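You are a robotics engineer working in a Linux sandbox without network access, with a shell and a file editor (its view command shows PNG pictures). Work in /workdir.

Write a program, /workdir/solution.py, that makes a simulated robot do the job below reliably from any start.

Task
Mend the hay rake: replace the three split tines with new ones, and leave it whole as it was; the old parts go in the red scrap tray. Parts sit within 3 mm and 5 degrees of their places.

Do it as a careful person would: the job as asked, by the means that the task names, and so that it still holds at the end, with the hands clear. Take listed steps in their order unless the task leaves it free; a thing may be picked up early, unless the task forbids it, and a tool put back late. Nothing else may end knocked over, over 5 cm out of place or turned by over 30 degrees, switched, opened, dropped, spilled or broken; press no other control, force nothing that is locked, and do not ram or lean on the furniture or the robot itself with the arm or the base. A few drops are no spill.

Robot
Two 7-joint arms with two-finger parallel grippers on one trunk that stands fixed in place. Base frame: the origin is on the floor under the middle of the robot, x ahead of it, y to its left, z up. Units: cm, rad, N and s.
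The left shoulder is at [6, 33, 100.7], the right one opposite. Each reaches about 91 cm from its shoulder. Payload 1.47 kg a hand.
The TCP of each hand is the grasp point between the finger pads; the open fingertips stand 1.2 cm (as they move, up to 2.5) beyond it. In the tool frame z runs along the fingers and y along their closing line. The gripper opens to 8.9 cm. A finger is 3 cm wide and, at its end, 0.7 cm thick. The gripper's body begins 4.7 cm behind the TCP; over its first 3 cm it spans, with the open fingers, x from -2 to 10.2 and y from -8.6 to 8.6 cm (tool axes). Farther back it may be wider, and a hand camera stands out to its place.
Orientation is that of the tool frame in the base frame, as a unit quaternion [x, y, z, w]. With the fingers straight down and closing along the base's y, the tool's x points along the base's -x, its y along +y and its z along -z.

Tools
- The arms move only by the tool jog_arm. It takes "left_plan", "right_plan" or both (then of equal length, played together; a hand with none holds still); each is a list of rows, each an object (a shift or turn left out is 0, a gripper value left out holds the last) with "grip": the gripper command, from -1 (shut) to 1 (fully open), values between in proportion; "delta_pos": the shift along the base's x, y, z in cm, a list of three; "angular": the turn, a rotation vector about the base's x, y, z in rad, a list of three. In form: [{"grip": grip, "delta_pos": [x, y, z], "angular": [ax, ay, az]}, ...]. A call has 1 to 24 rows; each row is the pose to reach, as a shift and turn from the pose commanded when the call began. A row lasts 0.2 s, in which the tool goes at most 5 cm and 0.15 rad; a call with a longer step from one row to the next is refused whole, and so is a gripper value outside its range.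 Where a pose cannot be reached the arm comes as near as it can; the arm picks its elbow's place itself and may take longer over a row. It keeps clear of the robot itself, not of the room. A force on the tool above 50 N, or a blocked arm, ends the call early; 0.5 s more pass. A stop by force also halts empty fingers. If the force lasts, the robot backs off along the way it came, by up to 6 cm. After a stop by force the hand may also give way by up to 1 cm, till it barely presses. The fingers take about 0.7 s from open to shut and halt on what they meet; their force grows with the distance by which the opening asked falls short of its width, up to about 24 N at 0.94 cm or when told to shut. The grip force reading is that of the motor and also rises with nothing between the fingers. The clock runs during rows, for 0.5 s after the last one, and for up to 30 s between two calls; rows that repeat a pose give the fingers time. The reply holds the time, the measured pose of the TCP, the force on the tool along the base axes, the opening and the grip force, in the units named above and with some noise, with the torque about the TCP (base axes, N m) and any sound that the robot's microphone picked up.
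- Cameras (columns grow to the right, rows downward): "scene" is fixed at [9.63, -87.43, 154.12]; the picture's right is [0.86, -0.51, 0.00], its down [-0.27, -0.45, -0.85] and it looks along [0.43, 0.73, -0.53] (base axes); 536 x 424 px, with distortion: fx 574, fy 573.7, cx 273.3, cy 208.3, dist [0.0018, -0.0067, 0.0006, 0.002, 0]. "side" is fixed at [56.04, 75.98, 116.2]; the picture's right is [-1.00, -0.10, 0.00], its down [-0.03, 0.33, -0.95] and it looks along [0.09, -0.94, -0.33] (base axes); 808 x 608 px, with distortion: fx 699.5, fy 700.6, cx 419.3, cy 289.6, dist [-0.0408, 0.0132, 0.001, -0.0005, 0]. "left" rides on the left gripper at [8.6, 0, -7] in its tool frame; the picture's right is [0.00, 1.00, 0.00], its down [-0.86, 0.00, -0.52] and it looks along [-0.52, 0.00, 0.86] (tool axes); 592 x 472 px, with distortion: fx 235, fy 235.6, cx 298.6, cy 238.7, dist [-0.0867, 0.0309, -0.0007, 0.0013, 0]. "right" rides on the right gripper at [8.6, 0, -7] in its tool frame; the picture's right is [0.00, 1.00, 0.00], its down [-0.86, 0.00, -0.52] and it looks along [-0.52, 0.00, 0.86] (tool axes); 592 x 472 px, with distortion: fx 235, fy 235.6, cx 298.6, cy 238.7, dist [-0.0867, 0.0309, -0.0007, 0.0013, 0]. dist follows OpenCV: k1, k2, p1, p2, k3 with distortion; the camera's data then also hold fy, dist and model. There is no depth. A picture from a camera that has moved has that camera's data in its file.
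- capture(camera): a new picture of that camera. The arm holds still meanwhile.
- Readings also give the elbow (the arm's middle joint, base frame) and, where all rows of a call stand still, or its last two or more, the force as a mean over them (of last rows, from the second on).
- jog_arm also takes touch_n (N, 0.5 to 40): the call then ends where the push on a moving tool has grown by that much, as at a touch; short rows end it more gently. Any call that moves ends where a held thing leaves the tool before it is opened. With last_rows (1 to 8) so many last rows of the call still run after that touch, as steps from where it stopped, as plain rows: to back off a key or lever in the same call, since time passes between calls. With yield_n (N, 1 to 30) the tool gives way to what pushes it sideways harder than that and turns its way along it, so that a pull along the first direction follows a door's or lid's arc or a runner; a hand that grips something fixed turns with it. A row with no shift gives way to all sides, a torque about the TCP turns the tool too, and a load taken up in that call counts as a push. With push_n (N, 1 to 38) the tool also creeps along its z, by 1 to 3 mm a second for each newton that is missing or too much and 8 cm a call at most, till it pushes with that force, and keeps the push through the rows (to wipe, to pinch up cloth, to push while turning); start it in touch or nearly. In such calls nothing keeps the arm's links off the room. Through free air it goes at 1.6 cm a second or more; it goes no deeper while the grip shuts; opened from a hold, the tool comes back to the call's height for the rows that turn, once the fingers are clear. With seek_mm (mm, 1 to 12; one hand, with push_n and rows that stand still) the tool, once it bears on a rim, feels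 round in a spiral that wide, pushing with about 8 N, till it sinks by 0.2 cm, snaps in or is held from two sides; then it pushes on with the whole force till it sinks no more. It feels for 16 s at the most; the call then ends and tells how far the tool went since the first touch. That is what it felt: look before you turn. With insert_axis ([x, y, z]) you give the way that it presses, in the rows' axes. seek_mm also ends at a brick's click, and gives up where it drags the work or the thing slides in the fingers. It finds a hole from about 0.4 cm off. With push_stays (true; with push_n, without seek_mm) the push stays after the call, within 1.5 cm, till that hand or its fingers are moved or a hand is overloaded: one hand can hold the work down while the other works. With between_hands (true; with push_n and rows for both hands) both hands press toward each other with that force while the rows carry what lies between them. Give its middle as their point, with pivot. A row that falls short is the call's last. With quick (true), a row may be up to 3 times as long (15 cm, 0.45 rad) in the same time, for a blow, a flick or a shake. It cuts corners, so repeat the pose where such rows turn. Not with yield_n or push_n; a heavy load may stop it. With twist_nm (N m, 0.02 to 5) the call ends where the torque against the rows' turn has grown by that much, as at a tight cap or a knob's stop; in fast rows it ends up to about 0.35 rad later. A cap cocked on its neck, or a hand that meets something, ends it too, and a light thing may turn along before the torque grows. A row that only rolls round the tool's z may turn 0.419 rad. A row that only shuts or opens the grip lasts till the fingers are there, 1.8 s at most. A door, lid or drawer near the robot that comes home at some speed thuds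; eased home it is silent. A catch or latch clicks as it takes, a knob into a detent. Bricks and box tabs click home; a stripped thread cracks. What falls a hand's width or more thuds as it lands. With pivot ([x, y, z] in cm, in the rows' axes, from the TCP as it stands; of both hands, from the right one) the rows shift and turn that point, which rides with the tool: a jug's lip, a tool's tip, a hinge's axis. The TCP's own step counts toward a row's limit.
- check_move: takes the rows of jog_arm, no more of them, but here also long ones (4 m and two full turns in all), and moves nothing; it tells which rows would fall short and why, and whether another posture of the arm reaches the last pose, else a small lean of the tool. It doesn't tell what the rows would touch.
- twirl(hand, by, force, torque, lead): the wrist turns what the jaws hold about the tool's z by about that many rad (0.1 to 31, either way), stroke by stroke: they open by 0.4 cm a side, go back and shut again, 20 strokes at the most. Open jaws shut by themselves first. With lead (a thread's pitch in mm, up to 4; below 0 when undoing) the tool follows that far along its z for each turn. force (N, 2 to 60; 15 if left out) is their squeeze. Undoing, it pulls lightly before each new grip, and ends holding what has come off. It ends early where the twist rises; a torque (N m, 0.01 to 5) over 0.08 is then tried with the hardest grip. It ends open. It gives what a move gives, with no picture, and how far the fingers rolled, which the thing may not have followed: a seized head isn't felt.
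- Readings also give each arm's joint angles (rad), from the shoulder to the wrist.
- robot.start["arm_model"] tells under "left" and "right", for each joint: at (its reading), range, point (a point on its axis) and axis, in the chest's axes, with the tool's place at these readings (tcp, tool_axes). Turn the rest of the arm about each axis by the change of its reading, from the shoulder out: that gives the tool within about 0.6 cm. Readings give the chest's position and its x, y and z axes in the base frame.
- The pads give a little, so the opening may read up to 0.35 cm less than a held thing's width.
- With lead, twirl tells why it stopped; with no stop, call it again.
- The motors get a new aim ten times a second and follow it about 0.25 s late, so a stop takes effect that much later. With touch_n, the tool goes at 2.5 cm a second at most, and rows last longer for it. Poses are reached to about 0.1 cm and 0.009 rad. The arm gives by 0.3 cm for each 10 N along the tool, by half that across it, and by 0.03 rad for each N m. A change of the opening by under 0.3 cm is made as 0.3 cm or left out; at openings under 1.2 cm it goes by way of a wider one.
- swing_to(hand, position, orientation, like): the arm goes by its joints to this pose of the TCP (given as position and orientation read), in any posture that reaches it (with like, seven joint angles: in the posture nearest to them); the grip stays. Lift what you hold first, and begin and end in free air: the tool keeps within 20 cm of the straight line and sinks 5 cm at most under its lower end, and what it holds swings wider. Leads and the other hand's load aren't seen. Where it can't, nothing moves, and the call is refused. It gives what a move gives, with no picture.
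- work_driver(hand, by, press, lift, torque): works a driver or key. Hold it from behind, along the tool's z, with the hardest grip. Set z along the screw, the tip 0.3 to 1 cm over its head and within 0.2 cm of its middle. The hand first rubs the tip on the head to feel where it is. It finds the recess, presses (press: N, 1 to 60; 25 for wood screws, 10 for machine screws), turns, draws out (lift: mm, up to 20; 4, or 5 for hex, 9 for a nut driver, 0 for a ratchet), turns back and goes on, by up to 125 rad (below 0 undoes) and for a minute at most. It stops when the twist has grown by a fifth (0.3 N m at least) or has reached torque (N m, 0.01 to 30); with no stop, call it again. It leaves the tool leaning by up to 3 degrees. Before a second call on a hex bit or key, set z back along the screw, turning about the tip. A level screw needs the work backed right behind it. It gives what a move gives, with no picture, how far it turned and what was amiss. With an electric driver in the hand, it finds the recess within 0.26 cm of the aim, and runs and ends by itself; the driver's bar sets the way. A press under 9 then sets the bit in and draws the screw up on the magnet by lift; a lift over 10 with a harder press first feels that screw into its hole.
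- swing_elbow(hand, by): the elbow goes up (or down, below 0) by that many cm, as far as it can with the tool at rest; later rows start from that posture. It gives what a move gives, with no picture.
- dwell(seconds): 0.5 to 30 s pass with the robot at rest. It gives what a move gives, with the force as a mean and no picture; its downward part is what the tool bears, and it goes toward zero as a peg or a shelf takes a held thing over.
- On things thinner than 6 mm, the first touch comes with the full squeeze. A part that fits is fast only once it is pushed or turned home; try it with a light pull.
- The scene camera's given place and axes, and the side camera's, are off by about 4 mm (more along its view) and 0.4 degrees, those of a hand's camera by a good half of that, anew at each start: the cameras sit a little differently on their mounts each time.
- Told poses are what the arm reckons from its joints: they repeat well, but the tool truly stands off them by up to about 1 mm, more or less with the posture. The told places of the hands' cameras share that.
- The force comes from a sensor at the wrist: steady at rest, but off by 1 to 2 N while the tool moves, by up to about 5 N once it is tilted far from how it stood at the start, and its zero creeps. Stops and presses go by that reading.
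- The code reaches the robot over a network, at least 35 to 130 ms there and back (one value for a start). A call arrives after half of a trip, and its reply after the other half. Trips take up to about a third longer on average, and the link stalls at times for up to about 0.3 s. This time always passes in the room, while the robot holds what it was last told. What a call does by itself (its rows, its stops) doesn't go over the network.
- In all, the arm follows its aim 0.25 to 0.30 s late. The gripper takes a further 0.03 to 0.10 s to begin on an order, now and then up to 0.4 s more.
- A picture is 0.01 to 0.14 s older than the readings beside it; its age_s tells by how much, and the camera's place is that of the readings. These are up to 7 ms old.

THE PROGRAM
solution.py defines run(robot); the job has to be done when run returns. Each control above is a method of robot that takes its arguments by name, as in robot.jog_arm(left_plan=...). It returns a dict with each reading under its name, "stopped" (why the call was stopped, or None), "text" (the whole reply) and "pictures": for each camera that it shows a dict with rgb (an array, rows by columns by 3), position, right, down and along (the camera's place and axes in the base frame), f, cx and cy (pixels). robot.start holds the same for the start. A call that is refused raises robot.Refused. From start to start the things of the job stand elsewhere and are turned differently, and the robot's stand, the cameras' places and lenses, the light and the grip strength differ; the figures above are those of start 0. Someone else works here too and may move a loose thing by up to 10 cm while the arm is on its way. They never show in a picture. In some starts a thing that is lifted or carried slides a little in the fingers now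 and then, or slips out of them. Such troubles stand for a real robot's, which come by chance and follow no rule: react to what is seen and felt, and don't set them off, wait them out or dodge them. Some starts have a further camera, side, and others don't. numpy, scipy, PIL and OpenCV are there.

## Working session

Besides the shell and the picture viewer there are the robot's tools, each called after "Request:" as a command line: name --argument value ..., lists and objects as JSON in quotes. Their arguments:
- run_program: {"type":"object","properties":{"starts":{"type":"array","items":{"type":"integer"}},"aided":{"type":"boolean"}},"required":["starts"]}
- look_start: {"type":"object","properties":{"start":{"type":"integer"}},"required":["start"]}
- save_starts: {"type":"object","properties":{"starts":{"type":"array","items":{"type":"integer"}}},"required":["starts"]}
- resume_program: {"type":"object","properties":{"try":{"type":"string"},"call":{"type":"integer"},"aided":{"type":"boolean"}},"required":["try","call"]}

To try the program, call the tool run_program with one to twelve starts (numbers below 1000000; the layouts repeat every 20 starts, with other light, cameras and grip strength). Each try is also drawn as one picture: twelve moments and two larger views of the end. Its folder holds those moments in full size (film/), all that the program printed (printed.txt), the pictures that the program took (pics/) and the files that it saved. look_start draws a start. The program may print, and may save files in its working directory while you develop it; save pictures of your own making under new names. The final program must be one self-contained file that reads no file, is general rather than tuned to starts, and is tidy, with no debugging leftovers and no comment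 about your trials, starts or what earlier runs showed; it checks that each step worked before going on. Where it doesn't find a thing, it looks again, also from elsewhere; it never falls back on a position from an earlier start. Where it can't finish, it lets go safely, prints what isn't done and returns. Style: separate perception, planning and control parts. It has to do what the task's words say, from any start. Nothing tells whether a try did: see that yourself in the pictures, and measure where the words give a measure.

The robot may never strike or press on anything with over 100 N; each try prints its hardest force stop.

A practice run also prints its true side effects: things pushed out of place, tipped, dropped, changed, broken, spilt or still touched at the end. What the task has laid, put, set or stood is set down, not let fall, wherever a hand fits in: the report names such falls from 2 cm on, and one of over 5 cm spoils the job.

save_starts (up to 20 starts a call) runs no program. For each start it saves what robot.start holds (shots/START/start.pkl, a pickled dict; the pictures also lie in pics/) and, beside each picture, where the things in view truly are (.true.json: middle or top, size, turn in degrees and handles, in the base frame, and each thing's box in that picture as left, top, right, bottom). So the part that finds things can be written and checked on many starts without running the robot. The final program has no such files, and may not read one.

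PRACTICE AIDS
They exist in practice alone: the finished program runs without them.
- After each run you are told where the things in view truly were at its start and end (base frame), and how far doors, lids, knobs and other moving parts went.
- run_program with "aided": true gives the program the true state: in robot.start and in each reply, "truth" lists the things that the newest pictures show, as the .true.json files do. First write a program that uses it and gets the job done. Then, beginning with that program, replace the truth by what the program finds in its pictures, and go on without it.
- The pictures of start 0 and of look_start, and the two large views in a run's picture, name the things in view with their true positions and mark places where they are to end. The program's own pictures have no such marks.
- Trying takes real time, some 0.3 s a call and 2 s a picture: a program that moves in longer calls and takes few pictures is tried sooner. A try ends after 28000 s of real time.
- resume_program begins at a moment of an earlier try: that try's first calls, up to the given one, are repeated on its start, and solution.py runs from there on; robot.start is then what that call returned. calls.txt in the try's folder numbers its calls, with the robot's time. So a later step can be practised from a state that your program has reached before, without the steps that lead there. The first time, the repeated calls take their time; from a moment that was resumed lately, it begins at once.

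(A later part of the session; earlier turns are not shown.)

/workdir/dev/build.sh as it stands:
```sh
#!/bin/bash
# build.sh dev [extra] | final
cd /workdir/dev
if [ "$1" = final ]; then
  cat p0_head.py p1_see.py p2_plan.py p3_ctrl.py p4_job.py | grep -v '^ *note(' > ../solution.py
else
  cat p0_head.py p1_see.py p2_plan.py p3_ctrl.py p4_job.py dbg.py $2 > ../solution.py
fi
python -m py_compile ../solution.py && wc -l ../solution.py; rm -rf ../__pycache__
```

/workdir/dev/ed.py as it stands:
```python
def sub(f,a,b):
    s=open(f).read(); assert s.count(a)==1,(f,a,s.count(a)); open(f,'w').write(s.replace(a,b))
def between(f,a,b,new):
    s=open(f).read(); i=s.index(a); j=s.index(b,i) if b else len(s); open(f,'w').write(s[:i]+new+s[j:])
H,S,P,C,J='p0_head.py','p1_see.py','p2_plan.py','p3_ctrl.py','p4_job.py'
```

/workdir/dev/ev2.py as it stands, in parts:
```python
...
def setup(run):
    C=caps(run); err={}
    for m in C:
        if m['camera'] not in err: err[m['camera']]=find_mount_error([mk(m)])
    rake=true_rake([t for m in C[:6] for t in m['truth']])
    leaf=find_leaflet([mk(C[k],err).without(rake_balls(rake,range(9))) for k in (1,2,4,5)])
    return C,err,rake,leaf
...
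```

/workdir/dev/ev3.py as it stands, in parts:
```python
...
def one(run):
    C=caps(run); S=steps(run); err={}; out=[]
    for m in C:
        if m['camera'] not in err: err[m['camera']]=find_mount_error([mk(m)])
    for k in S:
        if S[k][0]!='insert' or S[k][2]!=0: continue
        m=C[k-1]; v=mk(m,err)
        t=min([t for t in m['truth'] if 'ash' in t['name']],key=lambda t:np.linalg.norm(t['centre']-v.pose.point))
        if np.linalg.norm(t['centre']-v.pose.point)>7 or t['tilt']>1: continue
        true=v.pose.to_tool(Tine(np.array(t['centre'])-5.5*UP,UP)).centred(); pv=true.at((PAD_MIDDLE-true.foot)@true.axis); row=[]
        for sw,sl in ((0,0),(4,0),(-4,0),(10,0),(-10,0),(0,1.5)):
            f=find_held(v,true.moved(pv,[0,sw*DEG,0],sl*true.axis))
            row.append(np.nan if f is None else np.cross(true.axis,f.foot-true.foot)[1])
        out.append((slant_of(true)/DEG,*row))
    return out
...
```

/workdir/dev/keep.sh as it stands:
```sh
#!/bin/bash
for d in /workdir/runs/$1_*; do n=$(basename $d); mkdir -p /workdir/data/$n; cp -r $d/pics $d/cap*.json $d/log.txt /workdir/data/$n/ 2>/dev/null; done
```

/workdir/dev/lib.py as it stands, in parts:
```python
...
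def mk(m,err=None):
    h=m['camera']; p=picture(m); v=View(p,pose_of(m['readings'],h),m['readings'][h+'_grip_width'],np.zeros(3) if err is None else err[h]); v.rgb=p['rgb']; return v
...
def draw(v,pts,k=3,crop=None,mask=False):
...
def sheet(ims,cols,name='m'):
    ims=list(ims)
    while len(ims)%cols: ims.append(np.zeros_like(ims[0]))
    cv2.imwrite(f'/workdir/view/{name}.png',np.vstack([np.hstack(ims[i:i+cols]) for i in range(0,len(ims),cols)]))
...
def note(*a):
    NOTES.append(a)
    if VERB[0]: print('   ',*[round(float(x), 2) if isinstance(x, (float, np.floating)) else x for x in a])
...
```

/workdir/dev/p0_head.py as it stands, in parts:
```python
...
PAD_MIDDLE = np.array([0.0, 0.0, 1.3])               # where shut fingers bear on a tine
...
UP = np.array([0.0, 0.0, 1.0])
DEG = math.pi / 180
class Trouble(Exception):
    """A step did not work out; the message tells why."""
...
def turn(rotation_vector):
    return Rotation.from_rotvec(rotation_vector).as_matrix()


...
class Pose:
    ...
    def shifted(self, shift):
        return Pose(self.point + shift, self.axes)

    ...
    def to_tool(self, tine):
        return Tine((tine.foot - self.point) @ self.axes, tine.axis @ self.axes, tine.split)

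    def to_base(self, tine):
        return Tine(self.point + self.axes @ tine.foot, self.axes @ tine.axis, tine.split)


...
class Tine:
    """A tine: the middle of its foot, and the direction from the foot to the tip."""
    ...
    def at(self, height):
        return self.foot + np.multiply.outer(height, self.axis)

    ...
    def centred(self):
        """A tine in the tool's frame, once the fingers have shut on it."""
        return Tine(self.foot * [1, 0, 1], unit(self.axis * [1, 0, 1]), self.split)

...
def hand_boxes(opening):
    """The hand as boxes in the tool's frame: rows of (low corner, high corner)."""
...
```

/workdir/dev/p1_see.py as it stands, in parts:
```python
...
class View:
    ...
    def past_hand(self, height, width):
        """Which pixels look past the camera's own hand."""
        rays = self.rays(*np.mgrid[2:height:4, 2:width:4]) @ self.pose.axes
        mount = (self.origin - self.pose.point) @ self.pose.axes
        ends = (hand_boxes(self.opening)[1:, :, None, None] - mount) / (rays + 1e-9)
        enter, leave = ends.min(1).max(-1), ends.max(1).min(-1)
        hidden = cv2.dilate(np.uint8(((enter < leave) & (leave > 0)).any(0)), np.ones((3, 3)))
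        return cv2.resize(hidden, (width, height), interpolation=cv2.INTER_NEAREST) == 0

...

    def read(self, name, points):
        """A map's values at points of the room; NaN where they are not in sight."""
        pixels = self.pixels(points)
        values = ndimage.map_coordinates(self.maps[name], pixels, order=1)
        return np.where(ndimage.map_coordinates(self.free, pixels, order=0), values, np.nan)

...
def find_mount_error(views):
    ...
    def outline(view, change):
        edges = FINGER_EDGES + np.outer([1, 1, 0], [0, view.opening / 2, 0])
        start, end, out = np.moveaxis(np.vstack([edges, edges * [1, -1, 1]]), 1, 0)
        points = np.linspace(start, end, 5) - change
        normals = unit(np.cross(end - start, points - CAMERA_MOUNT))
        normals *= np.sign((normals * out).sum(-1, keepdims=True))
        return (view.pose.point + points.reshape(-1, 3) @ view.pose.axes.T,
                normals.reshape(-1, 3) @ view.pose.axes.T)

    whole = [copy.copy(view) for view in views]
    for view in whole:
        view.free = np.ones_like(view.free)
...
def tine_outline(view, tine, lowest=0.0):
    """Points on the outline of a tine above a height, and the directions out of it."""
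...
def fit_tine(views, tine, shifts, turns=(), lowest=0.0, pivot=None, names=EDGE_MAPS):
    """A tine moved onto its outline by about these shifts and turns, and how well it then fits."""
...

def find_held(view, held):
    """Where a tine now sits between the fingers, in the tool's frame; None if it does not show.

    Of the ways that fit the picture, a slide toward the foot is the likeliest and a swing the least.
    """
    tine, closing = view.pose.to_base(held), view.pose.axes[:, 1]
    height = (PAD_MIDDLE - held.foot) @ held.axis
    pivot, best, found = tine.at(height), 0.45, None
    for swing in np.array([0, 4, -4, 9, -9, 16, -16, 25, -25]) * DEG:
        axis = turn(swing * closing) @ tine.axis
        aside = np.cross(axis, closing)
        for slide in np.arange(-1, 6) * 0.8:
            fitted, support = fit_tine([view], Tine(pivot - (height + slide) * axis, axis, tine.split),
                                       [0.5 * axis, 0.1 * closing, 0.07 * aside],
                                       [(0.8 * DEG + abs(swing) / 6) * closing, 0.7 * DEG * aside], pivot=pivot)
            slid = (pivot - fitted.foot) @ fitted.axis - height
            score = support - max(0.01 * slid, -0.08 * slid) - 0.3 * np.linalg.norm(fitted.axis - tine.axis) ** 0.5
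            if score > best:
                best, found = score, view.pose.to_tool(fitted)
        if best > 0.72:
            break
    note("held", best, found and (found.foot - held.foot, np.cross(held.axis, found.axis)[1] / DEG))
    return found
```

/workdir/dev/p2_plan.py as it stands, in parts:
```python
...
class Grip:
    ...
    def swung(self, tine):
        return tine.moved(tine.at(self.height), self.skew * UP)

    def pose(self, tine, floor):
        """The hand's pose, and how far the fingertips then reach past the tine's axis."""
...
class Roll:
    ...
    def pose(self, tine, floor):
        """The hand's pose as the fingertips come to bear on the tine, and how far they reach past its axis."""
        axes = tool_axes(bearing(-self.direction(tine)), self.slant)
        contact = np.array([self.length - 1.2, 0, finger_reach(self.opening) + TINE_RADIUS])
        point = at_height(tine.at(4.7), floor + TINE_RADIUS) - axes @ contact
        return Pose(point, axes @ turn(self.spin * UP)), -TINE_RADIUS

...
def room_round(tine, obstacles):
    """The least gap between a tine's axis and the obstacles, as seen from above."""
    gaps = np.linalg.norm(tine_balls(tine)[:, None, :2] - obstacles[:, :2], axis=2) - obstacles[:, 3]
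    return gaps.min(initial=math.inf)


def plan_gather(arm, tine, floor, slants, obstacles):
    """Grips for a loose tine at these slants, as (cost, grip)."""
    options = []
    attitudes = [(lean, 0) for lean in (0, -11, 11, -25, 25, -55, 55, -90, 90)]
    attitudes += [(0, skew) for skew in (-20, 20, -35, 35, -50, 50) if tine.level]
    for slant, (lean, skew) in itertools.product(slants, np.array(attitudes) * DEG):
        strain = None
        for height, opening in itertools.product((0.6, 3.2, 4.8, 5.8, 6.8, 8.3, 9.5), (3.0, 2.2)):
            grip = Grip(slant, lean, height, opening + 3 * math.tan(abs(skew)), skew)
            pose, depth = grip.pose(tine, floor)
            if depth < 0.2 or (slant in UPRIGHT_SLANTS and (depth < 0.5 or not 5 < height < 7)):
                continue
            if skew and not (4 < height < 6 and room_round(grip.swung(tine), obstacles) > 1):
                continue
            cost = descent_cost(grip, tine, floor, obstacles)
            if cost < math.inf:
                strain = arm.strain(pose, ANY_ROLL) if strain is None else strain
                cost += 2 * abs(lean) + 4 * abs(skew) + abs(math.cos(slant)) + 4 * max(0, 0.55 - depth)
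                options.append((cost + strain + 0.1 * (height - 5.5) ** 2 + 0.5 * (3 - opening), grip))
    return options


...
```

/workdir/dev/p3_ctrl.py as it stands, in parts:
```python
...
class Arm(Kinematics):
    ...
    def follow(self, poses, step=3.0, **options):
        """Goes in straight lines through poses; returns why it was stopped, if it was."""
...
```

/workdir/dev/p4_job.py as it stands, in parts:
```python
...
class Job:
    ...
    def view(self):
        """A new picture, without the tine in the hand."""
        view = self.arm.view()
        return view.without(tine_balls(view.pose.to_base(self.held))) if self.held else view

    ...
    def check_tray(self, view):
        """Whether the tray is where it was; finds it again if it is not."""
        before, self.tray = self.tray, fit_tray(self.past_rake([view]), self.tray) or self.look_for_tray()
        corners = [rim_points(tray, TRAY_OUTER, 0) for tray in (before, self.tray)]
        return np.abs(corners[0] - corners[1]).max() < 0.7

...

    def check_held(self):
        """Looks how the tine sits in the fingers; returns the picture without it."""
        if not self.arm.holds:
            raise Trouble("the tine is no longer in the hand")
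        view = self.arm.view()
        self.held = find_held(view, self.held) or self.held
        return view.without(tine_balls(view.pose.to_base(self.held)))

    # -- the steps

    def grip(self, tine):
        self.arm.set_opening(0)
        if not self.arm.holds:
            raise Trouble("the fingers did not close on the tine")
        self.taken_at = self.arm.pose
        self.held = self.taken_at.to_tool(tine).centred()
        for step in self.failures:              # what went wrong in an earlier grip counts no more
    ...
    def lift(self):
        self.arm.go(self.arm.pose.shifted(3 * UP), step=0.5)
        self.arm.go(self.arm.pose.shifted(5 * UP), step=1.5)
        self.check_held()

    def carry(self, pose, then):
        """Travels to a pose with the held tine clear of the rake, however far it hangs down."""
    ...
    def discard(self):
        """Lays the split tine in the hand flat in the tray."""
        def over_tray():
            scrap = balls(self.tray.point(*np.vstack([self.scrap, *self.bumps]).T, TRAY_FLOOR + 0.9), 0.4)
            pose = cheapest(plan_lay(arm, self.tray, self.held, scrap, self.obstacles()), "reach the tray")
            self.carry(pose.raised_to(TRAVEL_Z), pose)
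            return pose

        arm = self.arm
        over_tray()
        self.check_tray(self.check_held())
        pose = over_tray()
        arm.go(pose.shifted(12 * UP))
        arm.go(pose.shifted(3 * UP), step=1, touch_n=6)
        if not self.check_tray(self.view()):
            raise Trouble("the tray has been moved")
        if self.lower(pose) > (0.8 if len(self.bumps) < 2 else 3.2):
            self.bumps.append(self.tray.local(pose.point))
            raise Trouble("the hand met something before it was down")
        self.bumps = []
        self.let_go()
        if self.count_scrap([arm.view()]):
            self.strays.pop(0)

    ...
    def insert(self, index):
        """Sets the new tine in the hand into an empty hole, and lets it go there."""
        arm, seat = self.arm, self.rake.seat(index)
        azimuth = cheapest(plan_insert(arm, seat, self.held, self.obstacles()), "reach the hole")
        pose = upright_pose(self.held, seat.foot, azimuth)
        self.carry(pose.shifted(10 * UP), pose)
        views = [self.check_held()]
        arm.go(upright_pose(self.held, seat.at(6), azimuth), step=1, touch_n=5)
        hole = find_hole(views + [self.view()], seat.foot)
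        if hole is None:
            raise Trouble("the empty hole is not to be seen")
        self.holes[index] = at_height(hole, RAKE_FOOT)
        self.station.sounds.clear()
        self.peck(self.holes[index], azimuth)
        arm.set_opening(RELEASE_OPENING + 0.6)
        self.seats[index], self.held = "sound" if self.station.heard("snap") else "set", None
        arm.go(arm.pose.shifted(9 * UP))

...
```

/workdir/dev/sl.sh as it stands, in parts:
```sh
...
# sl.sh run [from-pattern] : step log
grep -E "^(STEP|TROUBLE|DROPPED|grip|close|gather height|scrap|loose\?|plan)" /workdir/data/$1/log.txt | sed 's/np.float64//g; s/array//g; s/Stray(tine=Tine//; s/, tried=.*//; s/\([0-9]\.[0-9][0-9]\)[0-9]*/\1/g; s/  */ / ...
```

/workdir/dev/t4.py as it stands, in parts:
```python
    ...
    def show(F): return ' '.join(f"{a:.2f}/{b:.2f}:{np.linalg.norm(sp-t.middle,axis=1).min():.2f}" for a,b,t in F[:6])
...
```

Request:
run_program --starts '[59,62,70,76]' --aided true

```text
start 59: the program ran to its end; ended at 694 s after 426 calls; force stops 0; side effects: none; picture: runs/015_start59/film.png
truly, at the start (base frame, cm): ash tine middle [62.9, 21.0, 82.5], turned -94.0 degrees; ash tine middle [74.8, 35.0, 80.3], turned -112.0 degrees; ash tine middle [62.2, 9.8, 82.5], turned -94.0 degrees; ash tine middle [61.8, 4.3, 82.5], turned -94.0 degrees; ash tine middle [61.4, -1.3, 82.5], turned -94.0 degrees; ash tine middle [72.9, 30.4, 80.3], turned -112.0 degrees; ash tine middle [71.0, 25.8, 80.3], turned -112.0 degrees; ash tine middle [60.4, -18.1, 82.5], turned -94.0 degrees; ash tine middle [60.0, -23.7, 82.5], turned -94.0 degrees; split tine middle [62.5, 15.4, 82.5], turned -94.0 degrees; split tine middle [61.1, -6.9, 82.5], turned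 -94.0 degrees; split tine middle [60.7, -12.5, 82.5], turned -94.0 degrees; red scrap tray top [75.0, -6.9, 74.4], turned 93.0 degrees
truly, at the end (base frame, cm): ash tine middle [62.9, 21.0, 82.5], turned -94.0 degrees; ash tine middle [60.7, -12.5, 82.5], turned -166.0 degrees; ash tine middle [62.2, 9.8, 82.5], turned -94.0 degrees; ash tine middle [61.8, 4.3, 82.5], turned -94.0 degrees; ash tine middle [61.4, -1.3, 82.5], turned -94.0 degrees; ash tine middle [61.1, -6.9, 82.5], turned -41.0 degrees; ash tine middle [62.5, 15.4, 82.5], turned -141.0 degrees; ash tine middle [60.4, -18.1, 82.5], turned -94.0 degrees; ash tine middle [60.0, -23.7, 82.5], turned -94.0 degrees; split tine middle [73.7, -9.2, 75.1], turned 178.0 degrees; split tine middle [78.7, -6.6, 75.1], turned 172.0 degrees; split tine middle [72.5, -4.4, 75.1], turned 161.0 degrees; red scrap tray top [75.0, -6.9, 74.4], turned 93.0 degrees
insert: the left hand did not get there (injected: the held thing left the tool)
insert: the left hand did not get there (injected: the held thing left the tool)
insert: the left hand did not get there (injected: the held thing left the tool)
The rake is mended.

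start 62: the program ran to its end; ended at 875 s after 520 calls; force stops 0; side effects: none; picture: runs/015_start62/film.png
truly, at the start (base frame, cm): ash tine middle [48.0, 31.7, 82.5], turned -85.0 degrees; ash tine middle [61.9, 46.4, 80.3], turned -77.0 degrees; ash tine middle [49.0, 20.5, 82.5], turned -85.0 degrees; ash tine middle [49.5, 15.0, 82.5], turned -85.0 degrees; ash tine middle [50.0, 9.4, 82.5], turned -85.0 degrees; ash tine middle [63.1, 41.5, 80.3], turned -77.0 degrees; ash tine middle [64.2, 36.7, 80.3], turned -77.0 degrees; ash tine middle [51.5, -7.4, 82.5], turned -85.0 degrees; ash tine middle [52.0, -12.9, 82.5], turned -85.0 degrees; split tine middle [48.5, 26.1, 82.5], turned -85.0 degrees; split tine middle [50.5, 3.8, 82.5], turned -85.0 degrees; split tine middle [51.0, -1.8, 82.5], turned -85.0 degrees; red scrap tray top [64.1, -19.5, 74.4], turned -85.0 degrees; red scrap tray middle [64.1, -19.5, 75.5], turned -85.0 degrees
truly, at the end (base frame, cm): ash tine middle [48.0, 31.7, 82.5], turned -85.0 degrees; ash tine middle [48.5, 26.1, 82.5], turned 107.0 degrees; ash tine middle [49.0, 20.5, 82.5], turned -85.0 degrees; ash tine middle [49.5, 15.0, 82.5], turned -85.0 degrees; ash tine middle [50.0, 9.4, 82.5], turned -85.0 degrees; ash tine middle [50.5, 3.8, 82.5], turned 52.0 degrees; ash tine middle [51.0, -1.8, 82.5], turned 149.0 degrees; ash tine middle [51.5, -7.4, 82.5], turned -85.0 degrees; ash tine middle [52.0, -12.9, 82.5], turned -85.0 degrees; split tine middle [64.0, -21.9, 75.1], turned -175.0 degrees; split tine middle [61.1, -17.2, 75.1], turned -175.0 degrees; split tine middle [66.2, -16.7, 75.1], turned -174.0 degrees; red scrap tray top [64.1, -19.5, 74.4], turned -85.0 degrees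; tine block middle [63.1, 41.5, 75.5], turned -76.0 degrees
insert: the left hand did not get there (injected: the held thing left the tool)
insert: the left hand did not get there (injected: the held thing left the tool)
insert: the left hand did not get there (injected: the held thing left the tool)
search: a fallen tine is not to be seen
insert: the left hand did not get there (injected: the held thing left the tool)
The rake is mended.

start 70: the program ran to its end; ended at 923 s after 550 calls; force stops 0; side effects: none; picture: runs/015_start70/film.png
truly, at the start (base frame, cm): ash tine middle [54.5, 30.2, 82.5], turned -87.0 degrees; ash tine middle [69.4, 28.8, 80.3], turned -68.0 degrees; ash tine middle [55.1, 19.0, 82.5], turned -87.0 degrees; ash tine middle [55.4, 13.4, 82.5], turned -87.0 degrees; ash tine middle [55.7, 7.9, 82.5], turned -87.0 degrees; ash tine middle [71.3, 24.1, 80.3], turned -68.0 degrees; ash tine middle [73.2, 19.5, 80.3], turned -68.0 degrees; ash tine middle [56.7, -8.9, 82.5], turned -87.0 degrees; ash tine middle [57.0, -14.5, 82.5], turned -87.0 degrees; split tine middle [54.8, 24.6, 82.5], turned -87.0 degrees; split tine middle [56.1, 2.3, 82.5], turned -87.0 degrees; split tine middle [56.4, -3.3, 82.5], turned -87.0 degrees; red scrap tray top [68.8, -21.5, 74.4], turned -87.0 degrees; red scrap tray middle [68.8, -21.5, 75.5], turned -87.0 degrees
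truly, at the end (base frame, cm): ash tine middle [54.5, 30.2, 82.5], turned -87.0 degrees; ash tine middle [54.8, 24.6, 82.5], turned -94.0 degrees; ash tine middle [55.1, 19.0, 82.5], turned -87.0 degrees; ash tine middle [55.4, 13.4, 82.5], turned -87.0 degrees; ash tine middle [55.7, 7.9, 82.5], turned -87.0 degrees; ash tine middle [56.4, -3.3, 82.5], turned 48.0 degrees; ash tine middle [56.1, 2.3, 82.5], turned 30.0 degrees; ash tine middle [56.7, -8.9, 82.5], turned -87.0 degrees; ash tine middle [57.0, -14.5, 82.5], turned -87.0 degrees; split tine middle [68.2, -23.9, 75.1], turned -176.0 degrees; split tine middle [71.6, -18.8, 75.1], turned -176.0 degrees; split tine middle [65.0, -19.2, 75.1], turned -176.0 degrees; red scrap tray top [68.8, -21.5, 74.4], turned -87.0 degrees
insert: the left hand did not get there (injected: the held thing left the tool)
gather: the fingers did not close on the tine
insert: the left hand did not get there (injected: the held thing left the tool)
insert: the new tine does not go into the hole
The rake is mended.

start 76: the program ran to its end; ended at 604 s after 371 calls; force stops 0; side effects: none; picture: runs/015_start76/film.png
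truly, at the start (base frame, cm): ash tine middle [45.6, 25.7, 82.5], turned -89.0 degrees; ash tine middle [59.2, 32.7, 80.3], turned -75.0 degrees; ash tine middle [45.8, 14.5, 82.5], turned -89.0 degrees; ash tine middle [45.9, 8.9, 82.5], turned -89.0 degrees; ash tine middle [46.0, 3.3, 82.5], turned -89.0 degrees; ash tine middle [60.5, 27.9, 80.3], turned -75.0 degrees; ash tine middle [61.8, 23.0, 80.3], turned -75.0 degrees; ash tine middle [46.4, -13.5, 82.5], turned -89.0 degrees; ash tine middle [46.5, -19.1, 82.5], turned -89.0 degrees; split tine middle [45.7, 20.1, 82.5], turned -89.0 degrees; split tine middle [46.2, -2.3, 82.5], turned -89.0 degrees; split tine middle [46.3, -7.9, 82.5], turned -89.0 degrees; red scrap tray top [58.1, -26.4, 74.4], turned -89.0 degrees; tine block middle [60.5, 27.9, 75.5], turned -75.0 degrees; red scrap tray middle [58.1, -26.4, 75.5], turned -89.0 degrees
truly, at the end (base frame, cm): ash tine middle [45.6, 25.7, 82.5], turned -89.0 degrees; ash tine middle [45.7, 20.1, 82.5], turned -93.0 degrees; ash tine middle [45.8, 14.5, 82.5], turned -89.0 degrees; ash tine middle [45.9, 8.9, 82.5], turned -89.0 degrees; ash tine middle [46.0, 3.3, 82.5], turned -89.0 degrees; ash tine middle [46.2, -2.3, 82.5], turned -135.0 degrees; ash tine middle [46.3, -7.9, 82.5], turned 3.0 degrees; ash tine middle [46.4, -13.5, 82.5], turned -89.0 degrees; ash tine middle [46.5, -19.1, 82.5], turned -89.0 degrees; split tine middle [57.6, -29.0, 75.1], turned 180.0 degrees; split tine middle [61.0, -23.8, 75.1], turned -176.0 degrees; split tine middle [54.8, -24.2, 75.1], turned -178.0 degrees; red scrap tray top [58.2, -26.4, 74.4], turned -89.0 degrees; red scrap tray middle [58.2, -26.4, 75.5], turned -89.0 degrees; tine block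 middle [60.5, 27.9, 75.5], turned -75.0 degrees
insert: the left hand did not get there (injected: the held thing left the tool)
insert: the left hand did not get there (injected: the held thing left the tool)
The rake is mended.
```

```bash
cd /workdir/dev && ./keep.sh 015; for s in 59 62 70 76; do echo == $s; grep -E "^(TROUBLE|grip|gather height|held|STEP \('(ins|turn))" ../data/015_start$s/log.txt | sed 's/np.float64//g; s/array//g; s/\([0-9]\.[0-9][0-9]\)[0-9]*/\1/g; s/  */ /g' | grep -A4 "^grip" | grep -v "^--" | cut -c1-110; done
```

```text
== 59
grip left Grip(slant=0.90, lean=(0.0), height=5.8, opening=5.10, skew=(0.61))
gather height [ 0.02 -0.05 -0.29]
held 0.88 (([0.1 , 0.02, 0.07]), (-0.00))
STEP ('insert', 3)
held 0.74 (([0.02, 0.01, 0.03]), (-0.00))
grip left Grip(slant=(-1.83), lean=(0.0), height=5.8, opening=3.0, skew=(0.0))
gather height [-0.01 0.04 -0.12]
held 0.87 (([0.03, 0. , 0.01]), (-0.02))
STEP ('turn_over',)
grip left Grip(slant=0.90, lean=(0.0), height=5.8, opening=5.10, skew=(0.61))
gather height [-0.02 -0.01 -0.27]
held 0.87 (([ 0.03, -0.04, 0.02]), (-0.06))
STEP ('insert', 2)
held 0.86 (([ 0.03, -0.04, 0.02]), (0.03))
== 62
grip left Grip(slant=(-2.09), lean=(0.0), height=4.8, opening=3.0, skew=(0.0))
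gather height [ 0.01 0.02 -0.06]
held 0.88 (([-0.06, -0.05, -0.12]), (-0.32))
STEP ('turn_over',)
grip left Grip(slant=0.90, lean=(0.0), height=5.8, opening=5.10, skew=(-0.61))
gather height [ 0.09 -0.03 -0.24]
held 0.88 (([0. , 0.08, 0.01]), (0.00))
STEP ('insert', 7)
held 0.72 (([ 0.01, -0.02, -0.01]), (-0.01))
grip left Grip(slant=(-1.57), lean=(-0.19), height=6.8, opening=2.2, skew=(0.0))
gather height [ 0.04 0. -0.08]
held 0.87 (([-0.05, 0.01, 0.07]), (0.35))
STEP ('turn_over',)
TROUBLE a fallen tine is not to be seen
grip left Grip(slant=0.90, lean=(0.0), height=5.8, opening=4.09, skew=(0.34))
gather height [ 0.02 0.03 -0.12]
held 0.89 (([ 0.02, -0.01, -0.01]), (-0.04))
STEP ('insert', 3)
held 0.73 (([ 0.13, -0.01, 0.07]), (-0.14))
grip right Grip(slant=0.90, lean=(0.0), height=5.8, opening=4.30, skew=(0.61))
gather height [ 0.07 0.02 -0.15]
held 0.87 (([ 0.12, -0.07, 0.08]), (-0.00))
STEP ('insert', 2)
held 0.82 (([ 0.08, -0.01, 0.06]), (-0.09))
== 70
grip left Grip(slant=(1.30), lean=(0.0), height=5.8, opening=6.57, skew=(-0.87))
gather height [ 0.03 0.05 -0.31]
TROUBLE the fingers did not close on the tine
grip left Grip(slant=(1.57), lean=(0.19), height=4.8, opening=2.2, skew=(0.0))
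gather height [ 0.01 -0.03 -0.11]
held 0.86 (([ 0.1 , -0.01, -0.01]), (-0.04))
STEP ('turn_over',)
grip left Grip(slant=0.90, lean=(0.0), height=5.8, opening=3.0, skew=(0.0))
gather height [ 0.06 -0.01 -0.08]
held 0.8 (([ 0.07, -0.07, 0.05]), (0.02))
STEP ('insert', 3)
held 0.86 (([0.04, 0.11, 0.03]), (-0.00))
grip left Grip(slant=(1.83), lean=(0.0), height=5.8, opening=3.29, skew=(-0.34))
gather height [ 0.05 0.02 -0.12]
held 0.89 (([ 0.04, 0. , -0.02]), (0.01))
STEP ('turn_over',)
grip left Grip(slant=0.90, lean=(0.0), height=5.8, opening=3.0, skew=(0.0))
gather height [ 0.08 0.03 -0.11]
held 0.82 (([-0.02, -0.05, -0.01]), (-0.02))
STEP ('insert', 2)
held 0.65 (([ 0.35, 0.08, -0.73]), (8.65))
grip left Grip(slant=0.90, lean=(0.0), height=5.8, opening=3.0, skew=(0.0))
gather height [-0.04 0.02 -0.09]
held 0.83 (([-0.02, -0.08, -0. ]), (-0.03))
STEP ('insert', 2)
held 0.71 (([ 0.16, 0.08, -0.37]), (4.19))
== 76
grip left Grip(slant=(1.57), lean=(0.0), height=8.3, opening=3.0, skew=(0.0))
gather height [ 0. -0.01 -0.05]
held 0.91 (([-0.01, 0.01, -0.02]), (-0.02))
STEP ('turn_over',)
grip left Grip(slant=0.90, lean=(0.0), height=5.8, opening=4.09, skew=(0.34))
gather height [-0.05 -0.03 -0.14]
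held 0.85 (([0.06, 0.05, 0.04]), (0.04))
STEP ('insert', 3)
held 0.82 (([ 0.01, -0. , 0.01]), (-0.02))
grip right Grip(slant=0.78, lean=(0.0), height=5.8, opening=6.57, skew=(0.87))
gather height [ 0.08 0.02 -0.46]
held 0.87 (([ 0.05, -0.09, 0.02]), (0.03))
STEP ('insert', 2)
held 0.86 (([ 0.02, -0.05, 0.05]), (0.05))
```

```bash
cd /workdir/dev && grep -n "^held\|INHAND\|^STEP\|^proud\|^hole\|TROUBLE" ../data/015_start70/log.txt | sed 's/np.float64//g; s/array//g; s/\([0-9]\.[0-9][0-9]\)[0-9]*/\1/g; s/  */ /g' | cut -c1-100 | tail -75 | cut -d: -f2- | tr '\n' ';' | sed 's/;proud/,/g' | tr ';' '\n'
```

```text
STEP ('insert', 3)
TROUBLE the left hand did not get there (injected: the held thing left the tool)
STEP ('search', Stray(tine=Tine(foot=([63.66, 9.84, 91.96]), axis=([-0.01, 0. , 1. ]), split=Fal
STEP ('gather', Stray(tine=Tine(foot=([68.35, 14.62, 74.7 ]), axis=([-0.66, -0.75, 0. ]), split=
TROUBLE the fingers did not close on the tine
STEP ('search', Stray(tine=Tine(foot=([68.35, 14.62, 74.7 ]), axis=([-0.66, -0.75, 0. ]), split=
STEP ('gather', Stray(tine=Tine(foot=([69.18, 13.73, 74.7 ]), axis=([-0.78, -0.63, 0. ]), split=
 #237 cap left 50 INHAND [-0.61 0.07 2.17] tilt 90
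held 0.86 (([ 0.1 , -0.01, -0.01]), (-0.04))
STEP ('turn_over',)
STEP ('search', Stray(tine=Tine(foot=([44. , 1.65, 74.7 ]), axis=([-0.05, 1. , 0. ]), split=Fals
STEP ('gather', Stray(tine=Tine(foot=([44.35, 1.83, 74.7 ]), axis=([-0.06, 1. , 0. ]), split=Fal
 #278 cap left 57 INHAND [-0.88 -0. 2.21] tilt 90
held 0.8 (([ 0.07, -0.07, 0.05]), (0.02))
STEP ('insert', 3)
 #282 cap left 58 INHAND [-0.96 -0. 2.17] tilt 1
held 0.86 (([0.04, 0.11, 0.03]), (-0.00))
 #284 cap left 59 INHAND [-0.93 -0.11 2.1 ] tilt 0
hole 0.95 0.92 [-0.05 0.09 2.2 ], 0.01
STEP ('press', 3)
STEP ('take_spare', 2)
 #312 cap left 63 INHAND [-0.02 -0.07 2.07] tilt 0
held 0.81 (([ 0.05, -0.01, -0.11]), (0.31))
STEP ('insert', 2)
TROUBLE the left hand did not get there (injected: the held thing left the tool)
STEP ('search', Stray(tine=Tine(foot=([61.76, 6.55, 91.48]), axis=([-0., 0., 1.]), split=False),
STEP ('gather', Stray(tine=Tine(foot=([64.77, 12.1 , 74.7 ]), axis=([-0.46, -0.89, 0. ]), split=
 #347 cap left 70 INHAND [1.59 0.07 1.82] tilt 90
held 0.89 (([ 0.04, 0. , -0.02]), (0.01))
STEP ('turn_over',)
STEP ('search', Stray(tine=Tine(foot=([44.1 , 1.66, 74.79]), axis=([-0.06, 1. , -0. ]), split=Fa
STEP ('gather', Stray(tine=Tine(foot=([44.23, 1.73, 74.7 ]), axis=([-0.09, 1. , 0. ]), split=Fal
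 #388 cap left 77 INHAND [-0.85 -0.05 2.17] tilt 90
held 0.82 (([-0.02, -0.05, -0.01]), (-0.02))
STEP ('insert', 2)
 #392 cap left 78 INHAND [-0.94 -0.04 2.15] tilt 0
held 0.65 (([ 0.35, 0.08, -0.73]), (8.65))
 #394 cap left 79 INHAND [-0.95 -0.06 2.21] tilt 9
hole 0.95 0.92 [-0.06 0.09 2.2 ], 2.22, 2.22, 2.15, 2.15, 2.28, 2.28, 2.26, 2.25, 2.24, 2.24, 2.23, 2.23, 2.23, 2.23, 2.26, 2.25, 2.22, 2.21
TROUBLE the new tine does not go into the hole
STEP ('turn_over',)
STEP ('search', Stray(tine=Tine(foot=([44.1 , 1.63, 74.69]), axis=([-0.05, 1. , -0.01]), split=F
STEP ('gather', Stray(tine=Tine(foot=([44.23, 1.74, 74.7 ]), axis=([-0.06, 1. , 0. ]), split=Fal
 #499 cap left 86 INHAND [-0.91 -0.08 2.13] tilt 90
held 0.83 (([-0.02, -0.08, -0. ]), (-0.03))
STEP ('insert', 2)
 #503 cap left 87 INHAND [-0.97 -0.04 2.19] tilt 0
held 0.71 (([ 0.16, 0.08, -0.37]), (4.19))
 #505 cap left 88 INHAND [-1. -0.05 2.16] tilt 4
hole 0.95 0.92 [-0.05 0.08 2.2 ], 2.2, 2.2, 0.2
STEP ('press', 2)
STEP ('check',)
STEP None
```

```bash
cd /workdir/dev && export OMP_NUM_THREADS=1 OPENBLAS_NUM_THREADS=1 && cat > /tmp/e.py <<'EOF'
from ed import *
between(S,"def find_held(",None,'''def find_held(views, held):
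    """Where a tine now sits between the fingers, in the tool's frame; None if it does not show.

    Of the ways that fit the pictures, a slide toward the foot is the likeliest and a swing the least.
    """
    views, closing = [view.in_tool_frame() for view in views], np.array([0.0, 1.0, 0.0])
    height = (PAD_MIDDLE - held.foot) @ held.axis
    pivot, best, found = held.at(height), 0.45, None
    for swing in np.array([0, 4, -4, 9, -9, 16, -16, 25, -25]) * DEG:
        axis = turn(swing * closing) @ held.axis
        aside = np.cross(axis, closing)
        for slide in np.arange(-1, 6) * 0.8:
            tine, support = fit_tine(views, Tine(pivot - (height + slide) * axis, axis, held.split),
                                     [0.5 * axis, 0.1 * closing, 0.07 * aside],
                                     [(0.8 * DEG + abs(swing) / 6) * closing, 0.7 * DEG * aside], pivot=pivot)
            slid = (pivot - tine.foot) @ tine.axis - height
            score = support - max(0.01 * slid, -0.08 * slid) - 0.3 * np.linalg.norm(tine.axis - held.axis) ** 0.5
            if score > best:
                best, found = score, tine
        if best > 0.72:
            break
    note("held", best, found and (found.foot - held.foot, np.cross(held.axis, found.axis)[1] / DEG))
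    return found
''')
sub(S,'''    def read(self, name, points):''','''    def in_tool_frame(self):
        other = copy.copy(self)
        other.origin, other.axes = (self.origin - self.pose.point) @ self.pose.axes, self.pose.axes.T @ self.axes
        return other

    def read(self, name, points):''')
sub(S,'''        rays = self.rays(*np.mgrid[2:height:4, 2:width:4]) @ self.pose.axes
        mount = (self.origin - self.pose.point) @ self.pose.axes
        ends = (hand_boxes(self.opening)[1:, :, None, None] - mount) / (rays + 1e-9)
''','''        camera = self.in_tool_frame()
        rays = camera.rays(*np.mgrid[2:height:4, 2:width:4])
        ends = (hand_boxes(self.opening)[1:, :, None, None] - camera.origin) / (rays + 1e-9)
''')
sub(S,'''        return (view.pose.point + points.reshape(-1, 3) @ view.pose.axes.T,
                normals.reshape(-1, 3) @ view.pose.axes.T)

    whole = [copy.copy(view) for view in views]
''','''        return points.reshape(-1, 3), normals.reshape(-1, 3)

    whole = [view.in_tool_frame() for view in views]
''')
between(J,"    def check_held(self):","    # -- the steps",'''    def check_held(self):
        """Looks how the tine sits in the fingers; a change is checked against a second background."""
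        arm, views = self.arm, [self.arm.view()]
        seen = find_held(views, self.held)
        if arm.holds and (seen is None or np.linalg.norm(seen.foot - self.held.foot) > 0.3):
            arm.follow([arm.pose.shifted(7 * UP)], step=1.5)
            seen = find_held(views + [arm.view()], self.held)
        if not arm.holds:
            raise Trouble("the tine is no longer in the hand")
        self.held = seen or self.held

''')
sub(J,"        self.check_tray(self.check_held())\n","        self.check_held()\n        self.check_tray(self.view())\n")
sub(J,"        views = [self.check_held()]\n","        self.check_held()\n        views = [self.view()]\n")
sub(P,"            if skew and not (4 < height < 6 and room_round(grip.swung(tine), obstacles) > 1):","""            if skew and (abs(math.cos(slant)) < 0.45 or not 4 < height < 6      # it jams between steep pads
                         or room_round(grip.swung(tine), obstacles) < 1):""")
EOF
PYTHONPATH=. python /tmp/e.py; sed -i 's/find_held(v,/find_held([v],/' ev3.py; cat > t41.py <<'EOF'
from ev2 import *
C,err,rake,leaf=setup('015_start70'); print(err)
VERB[0]=True
for a,b in ((78,77),(87,86)):
    V=[mk(C[k-1],err) for k in (a,b)]; v=V[0]
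    t=min([t for t in C[a-1]['truth'] if 'ash' in t['name']],key=lambda t:np.linalg.norm(t['centre']-v.pose.point))
    true=v.pose.to_tool(Tine(np.array(t['centre'])-5.5*UP,UP)).centred()
    find_held(V[:1],true); find_held(V,true)
sheet([draw(v,[tine_outline(v,v.pose.to_base(true))[0]],2) for v in V[:1]],1)
EOF
python t41.py
```

```text
{'left': array([ 0.15, -0.35, -0.32]), 'right': array([ 0.37,  0.08, -0.2 ])}
    held 0.67 (array([ 0.21,  0.04, -0.32]), np.float64(4.1906132745421125))
    held 0.76 (array([ 0.03, -0.02,  0.04]), np.float64(-0.050802381318272125))
    held 0.7 (array([ 0.35, -0.  , -0.71]), np.float64(8.392687281175832))
    held 0.82 (array([ 0.04, -0.07,  0.03]), np.float64(-0.004575716939407844))
```

View /workdir/view/m.png

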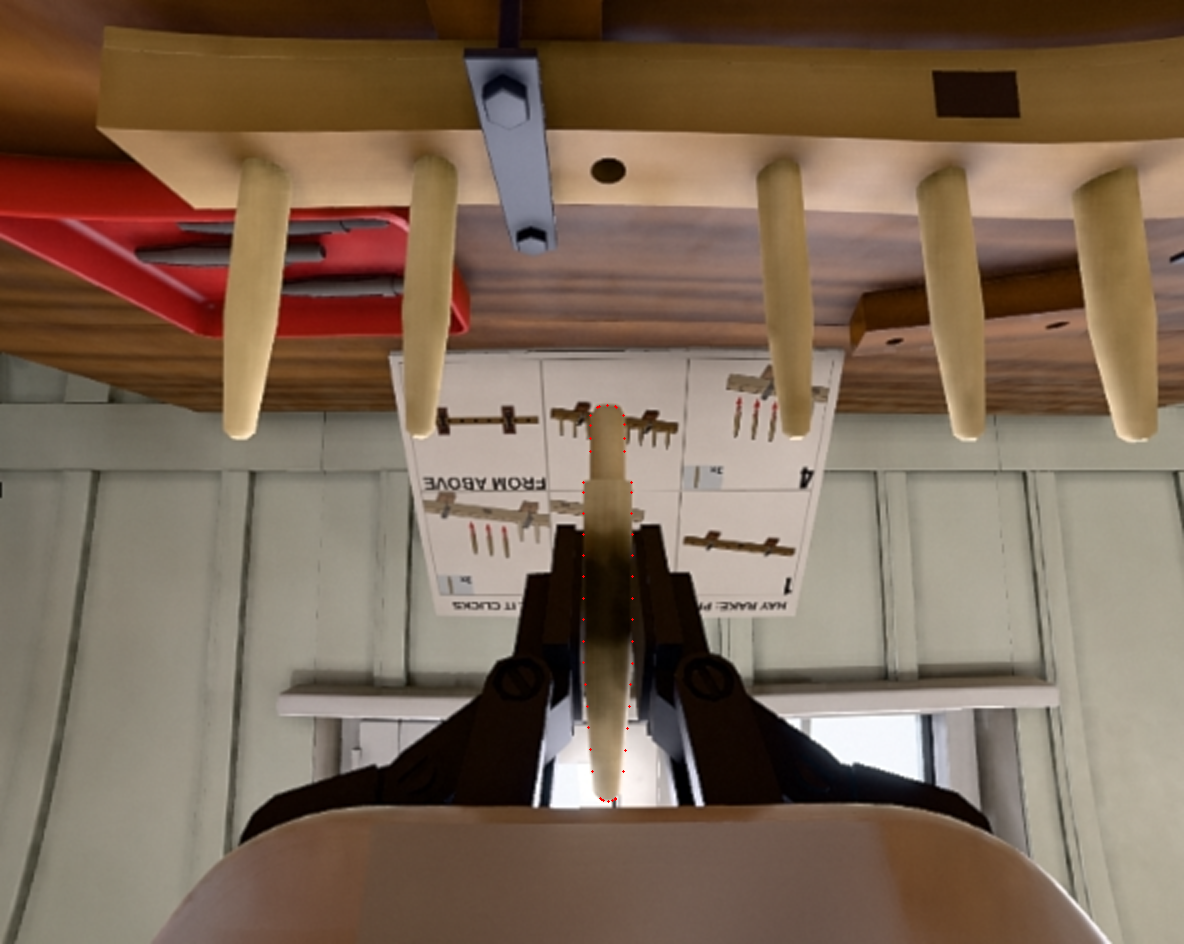

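```bash
cd /workdir/dev && ./build.sh dev
```

```text
1865 ../solution.py
```

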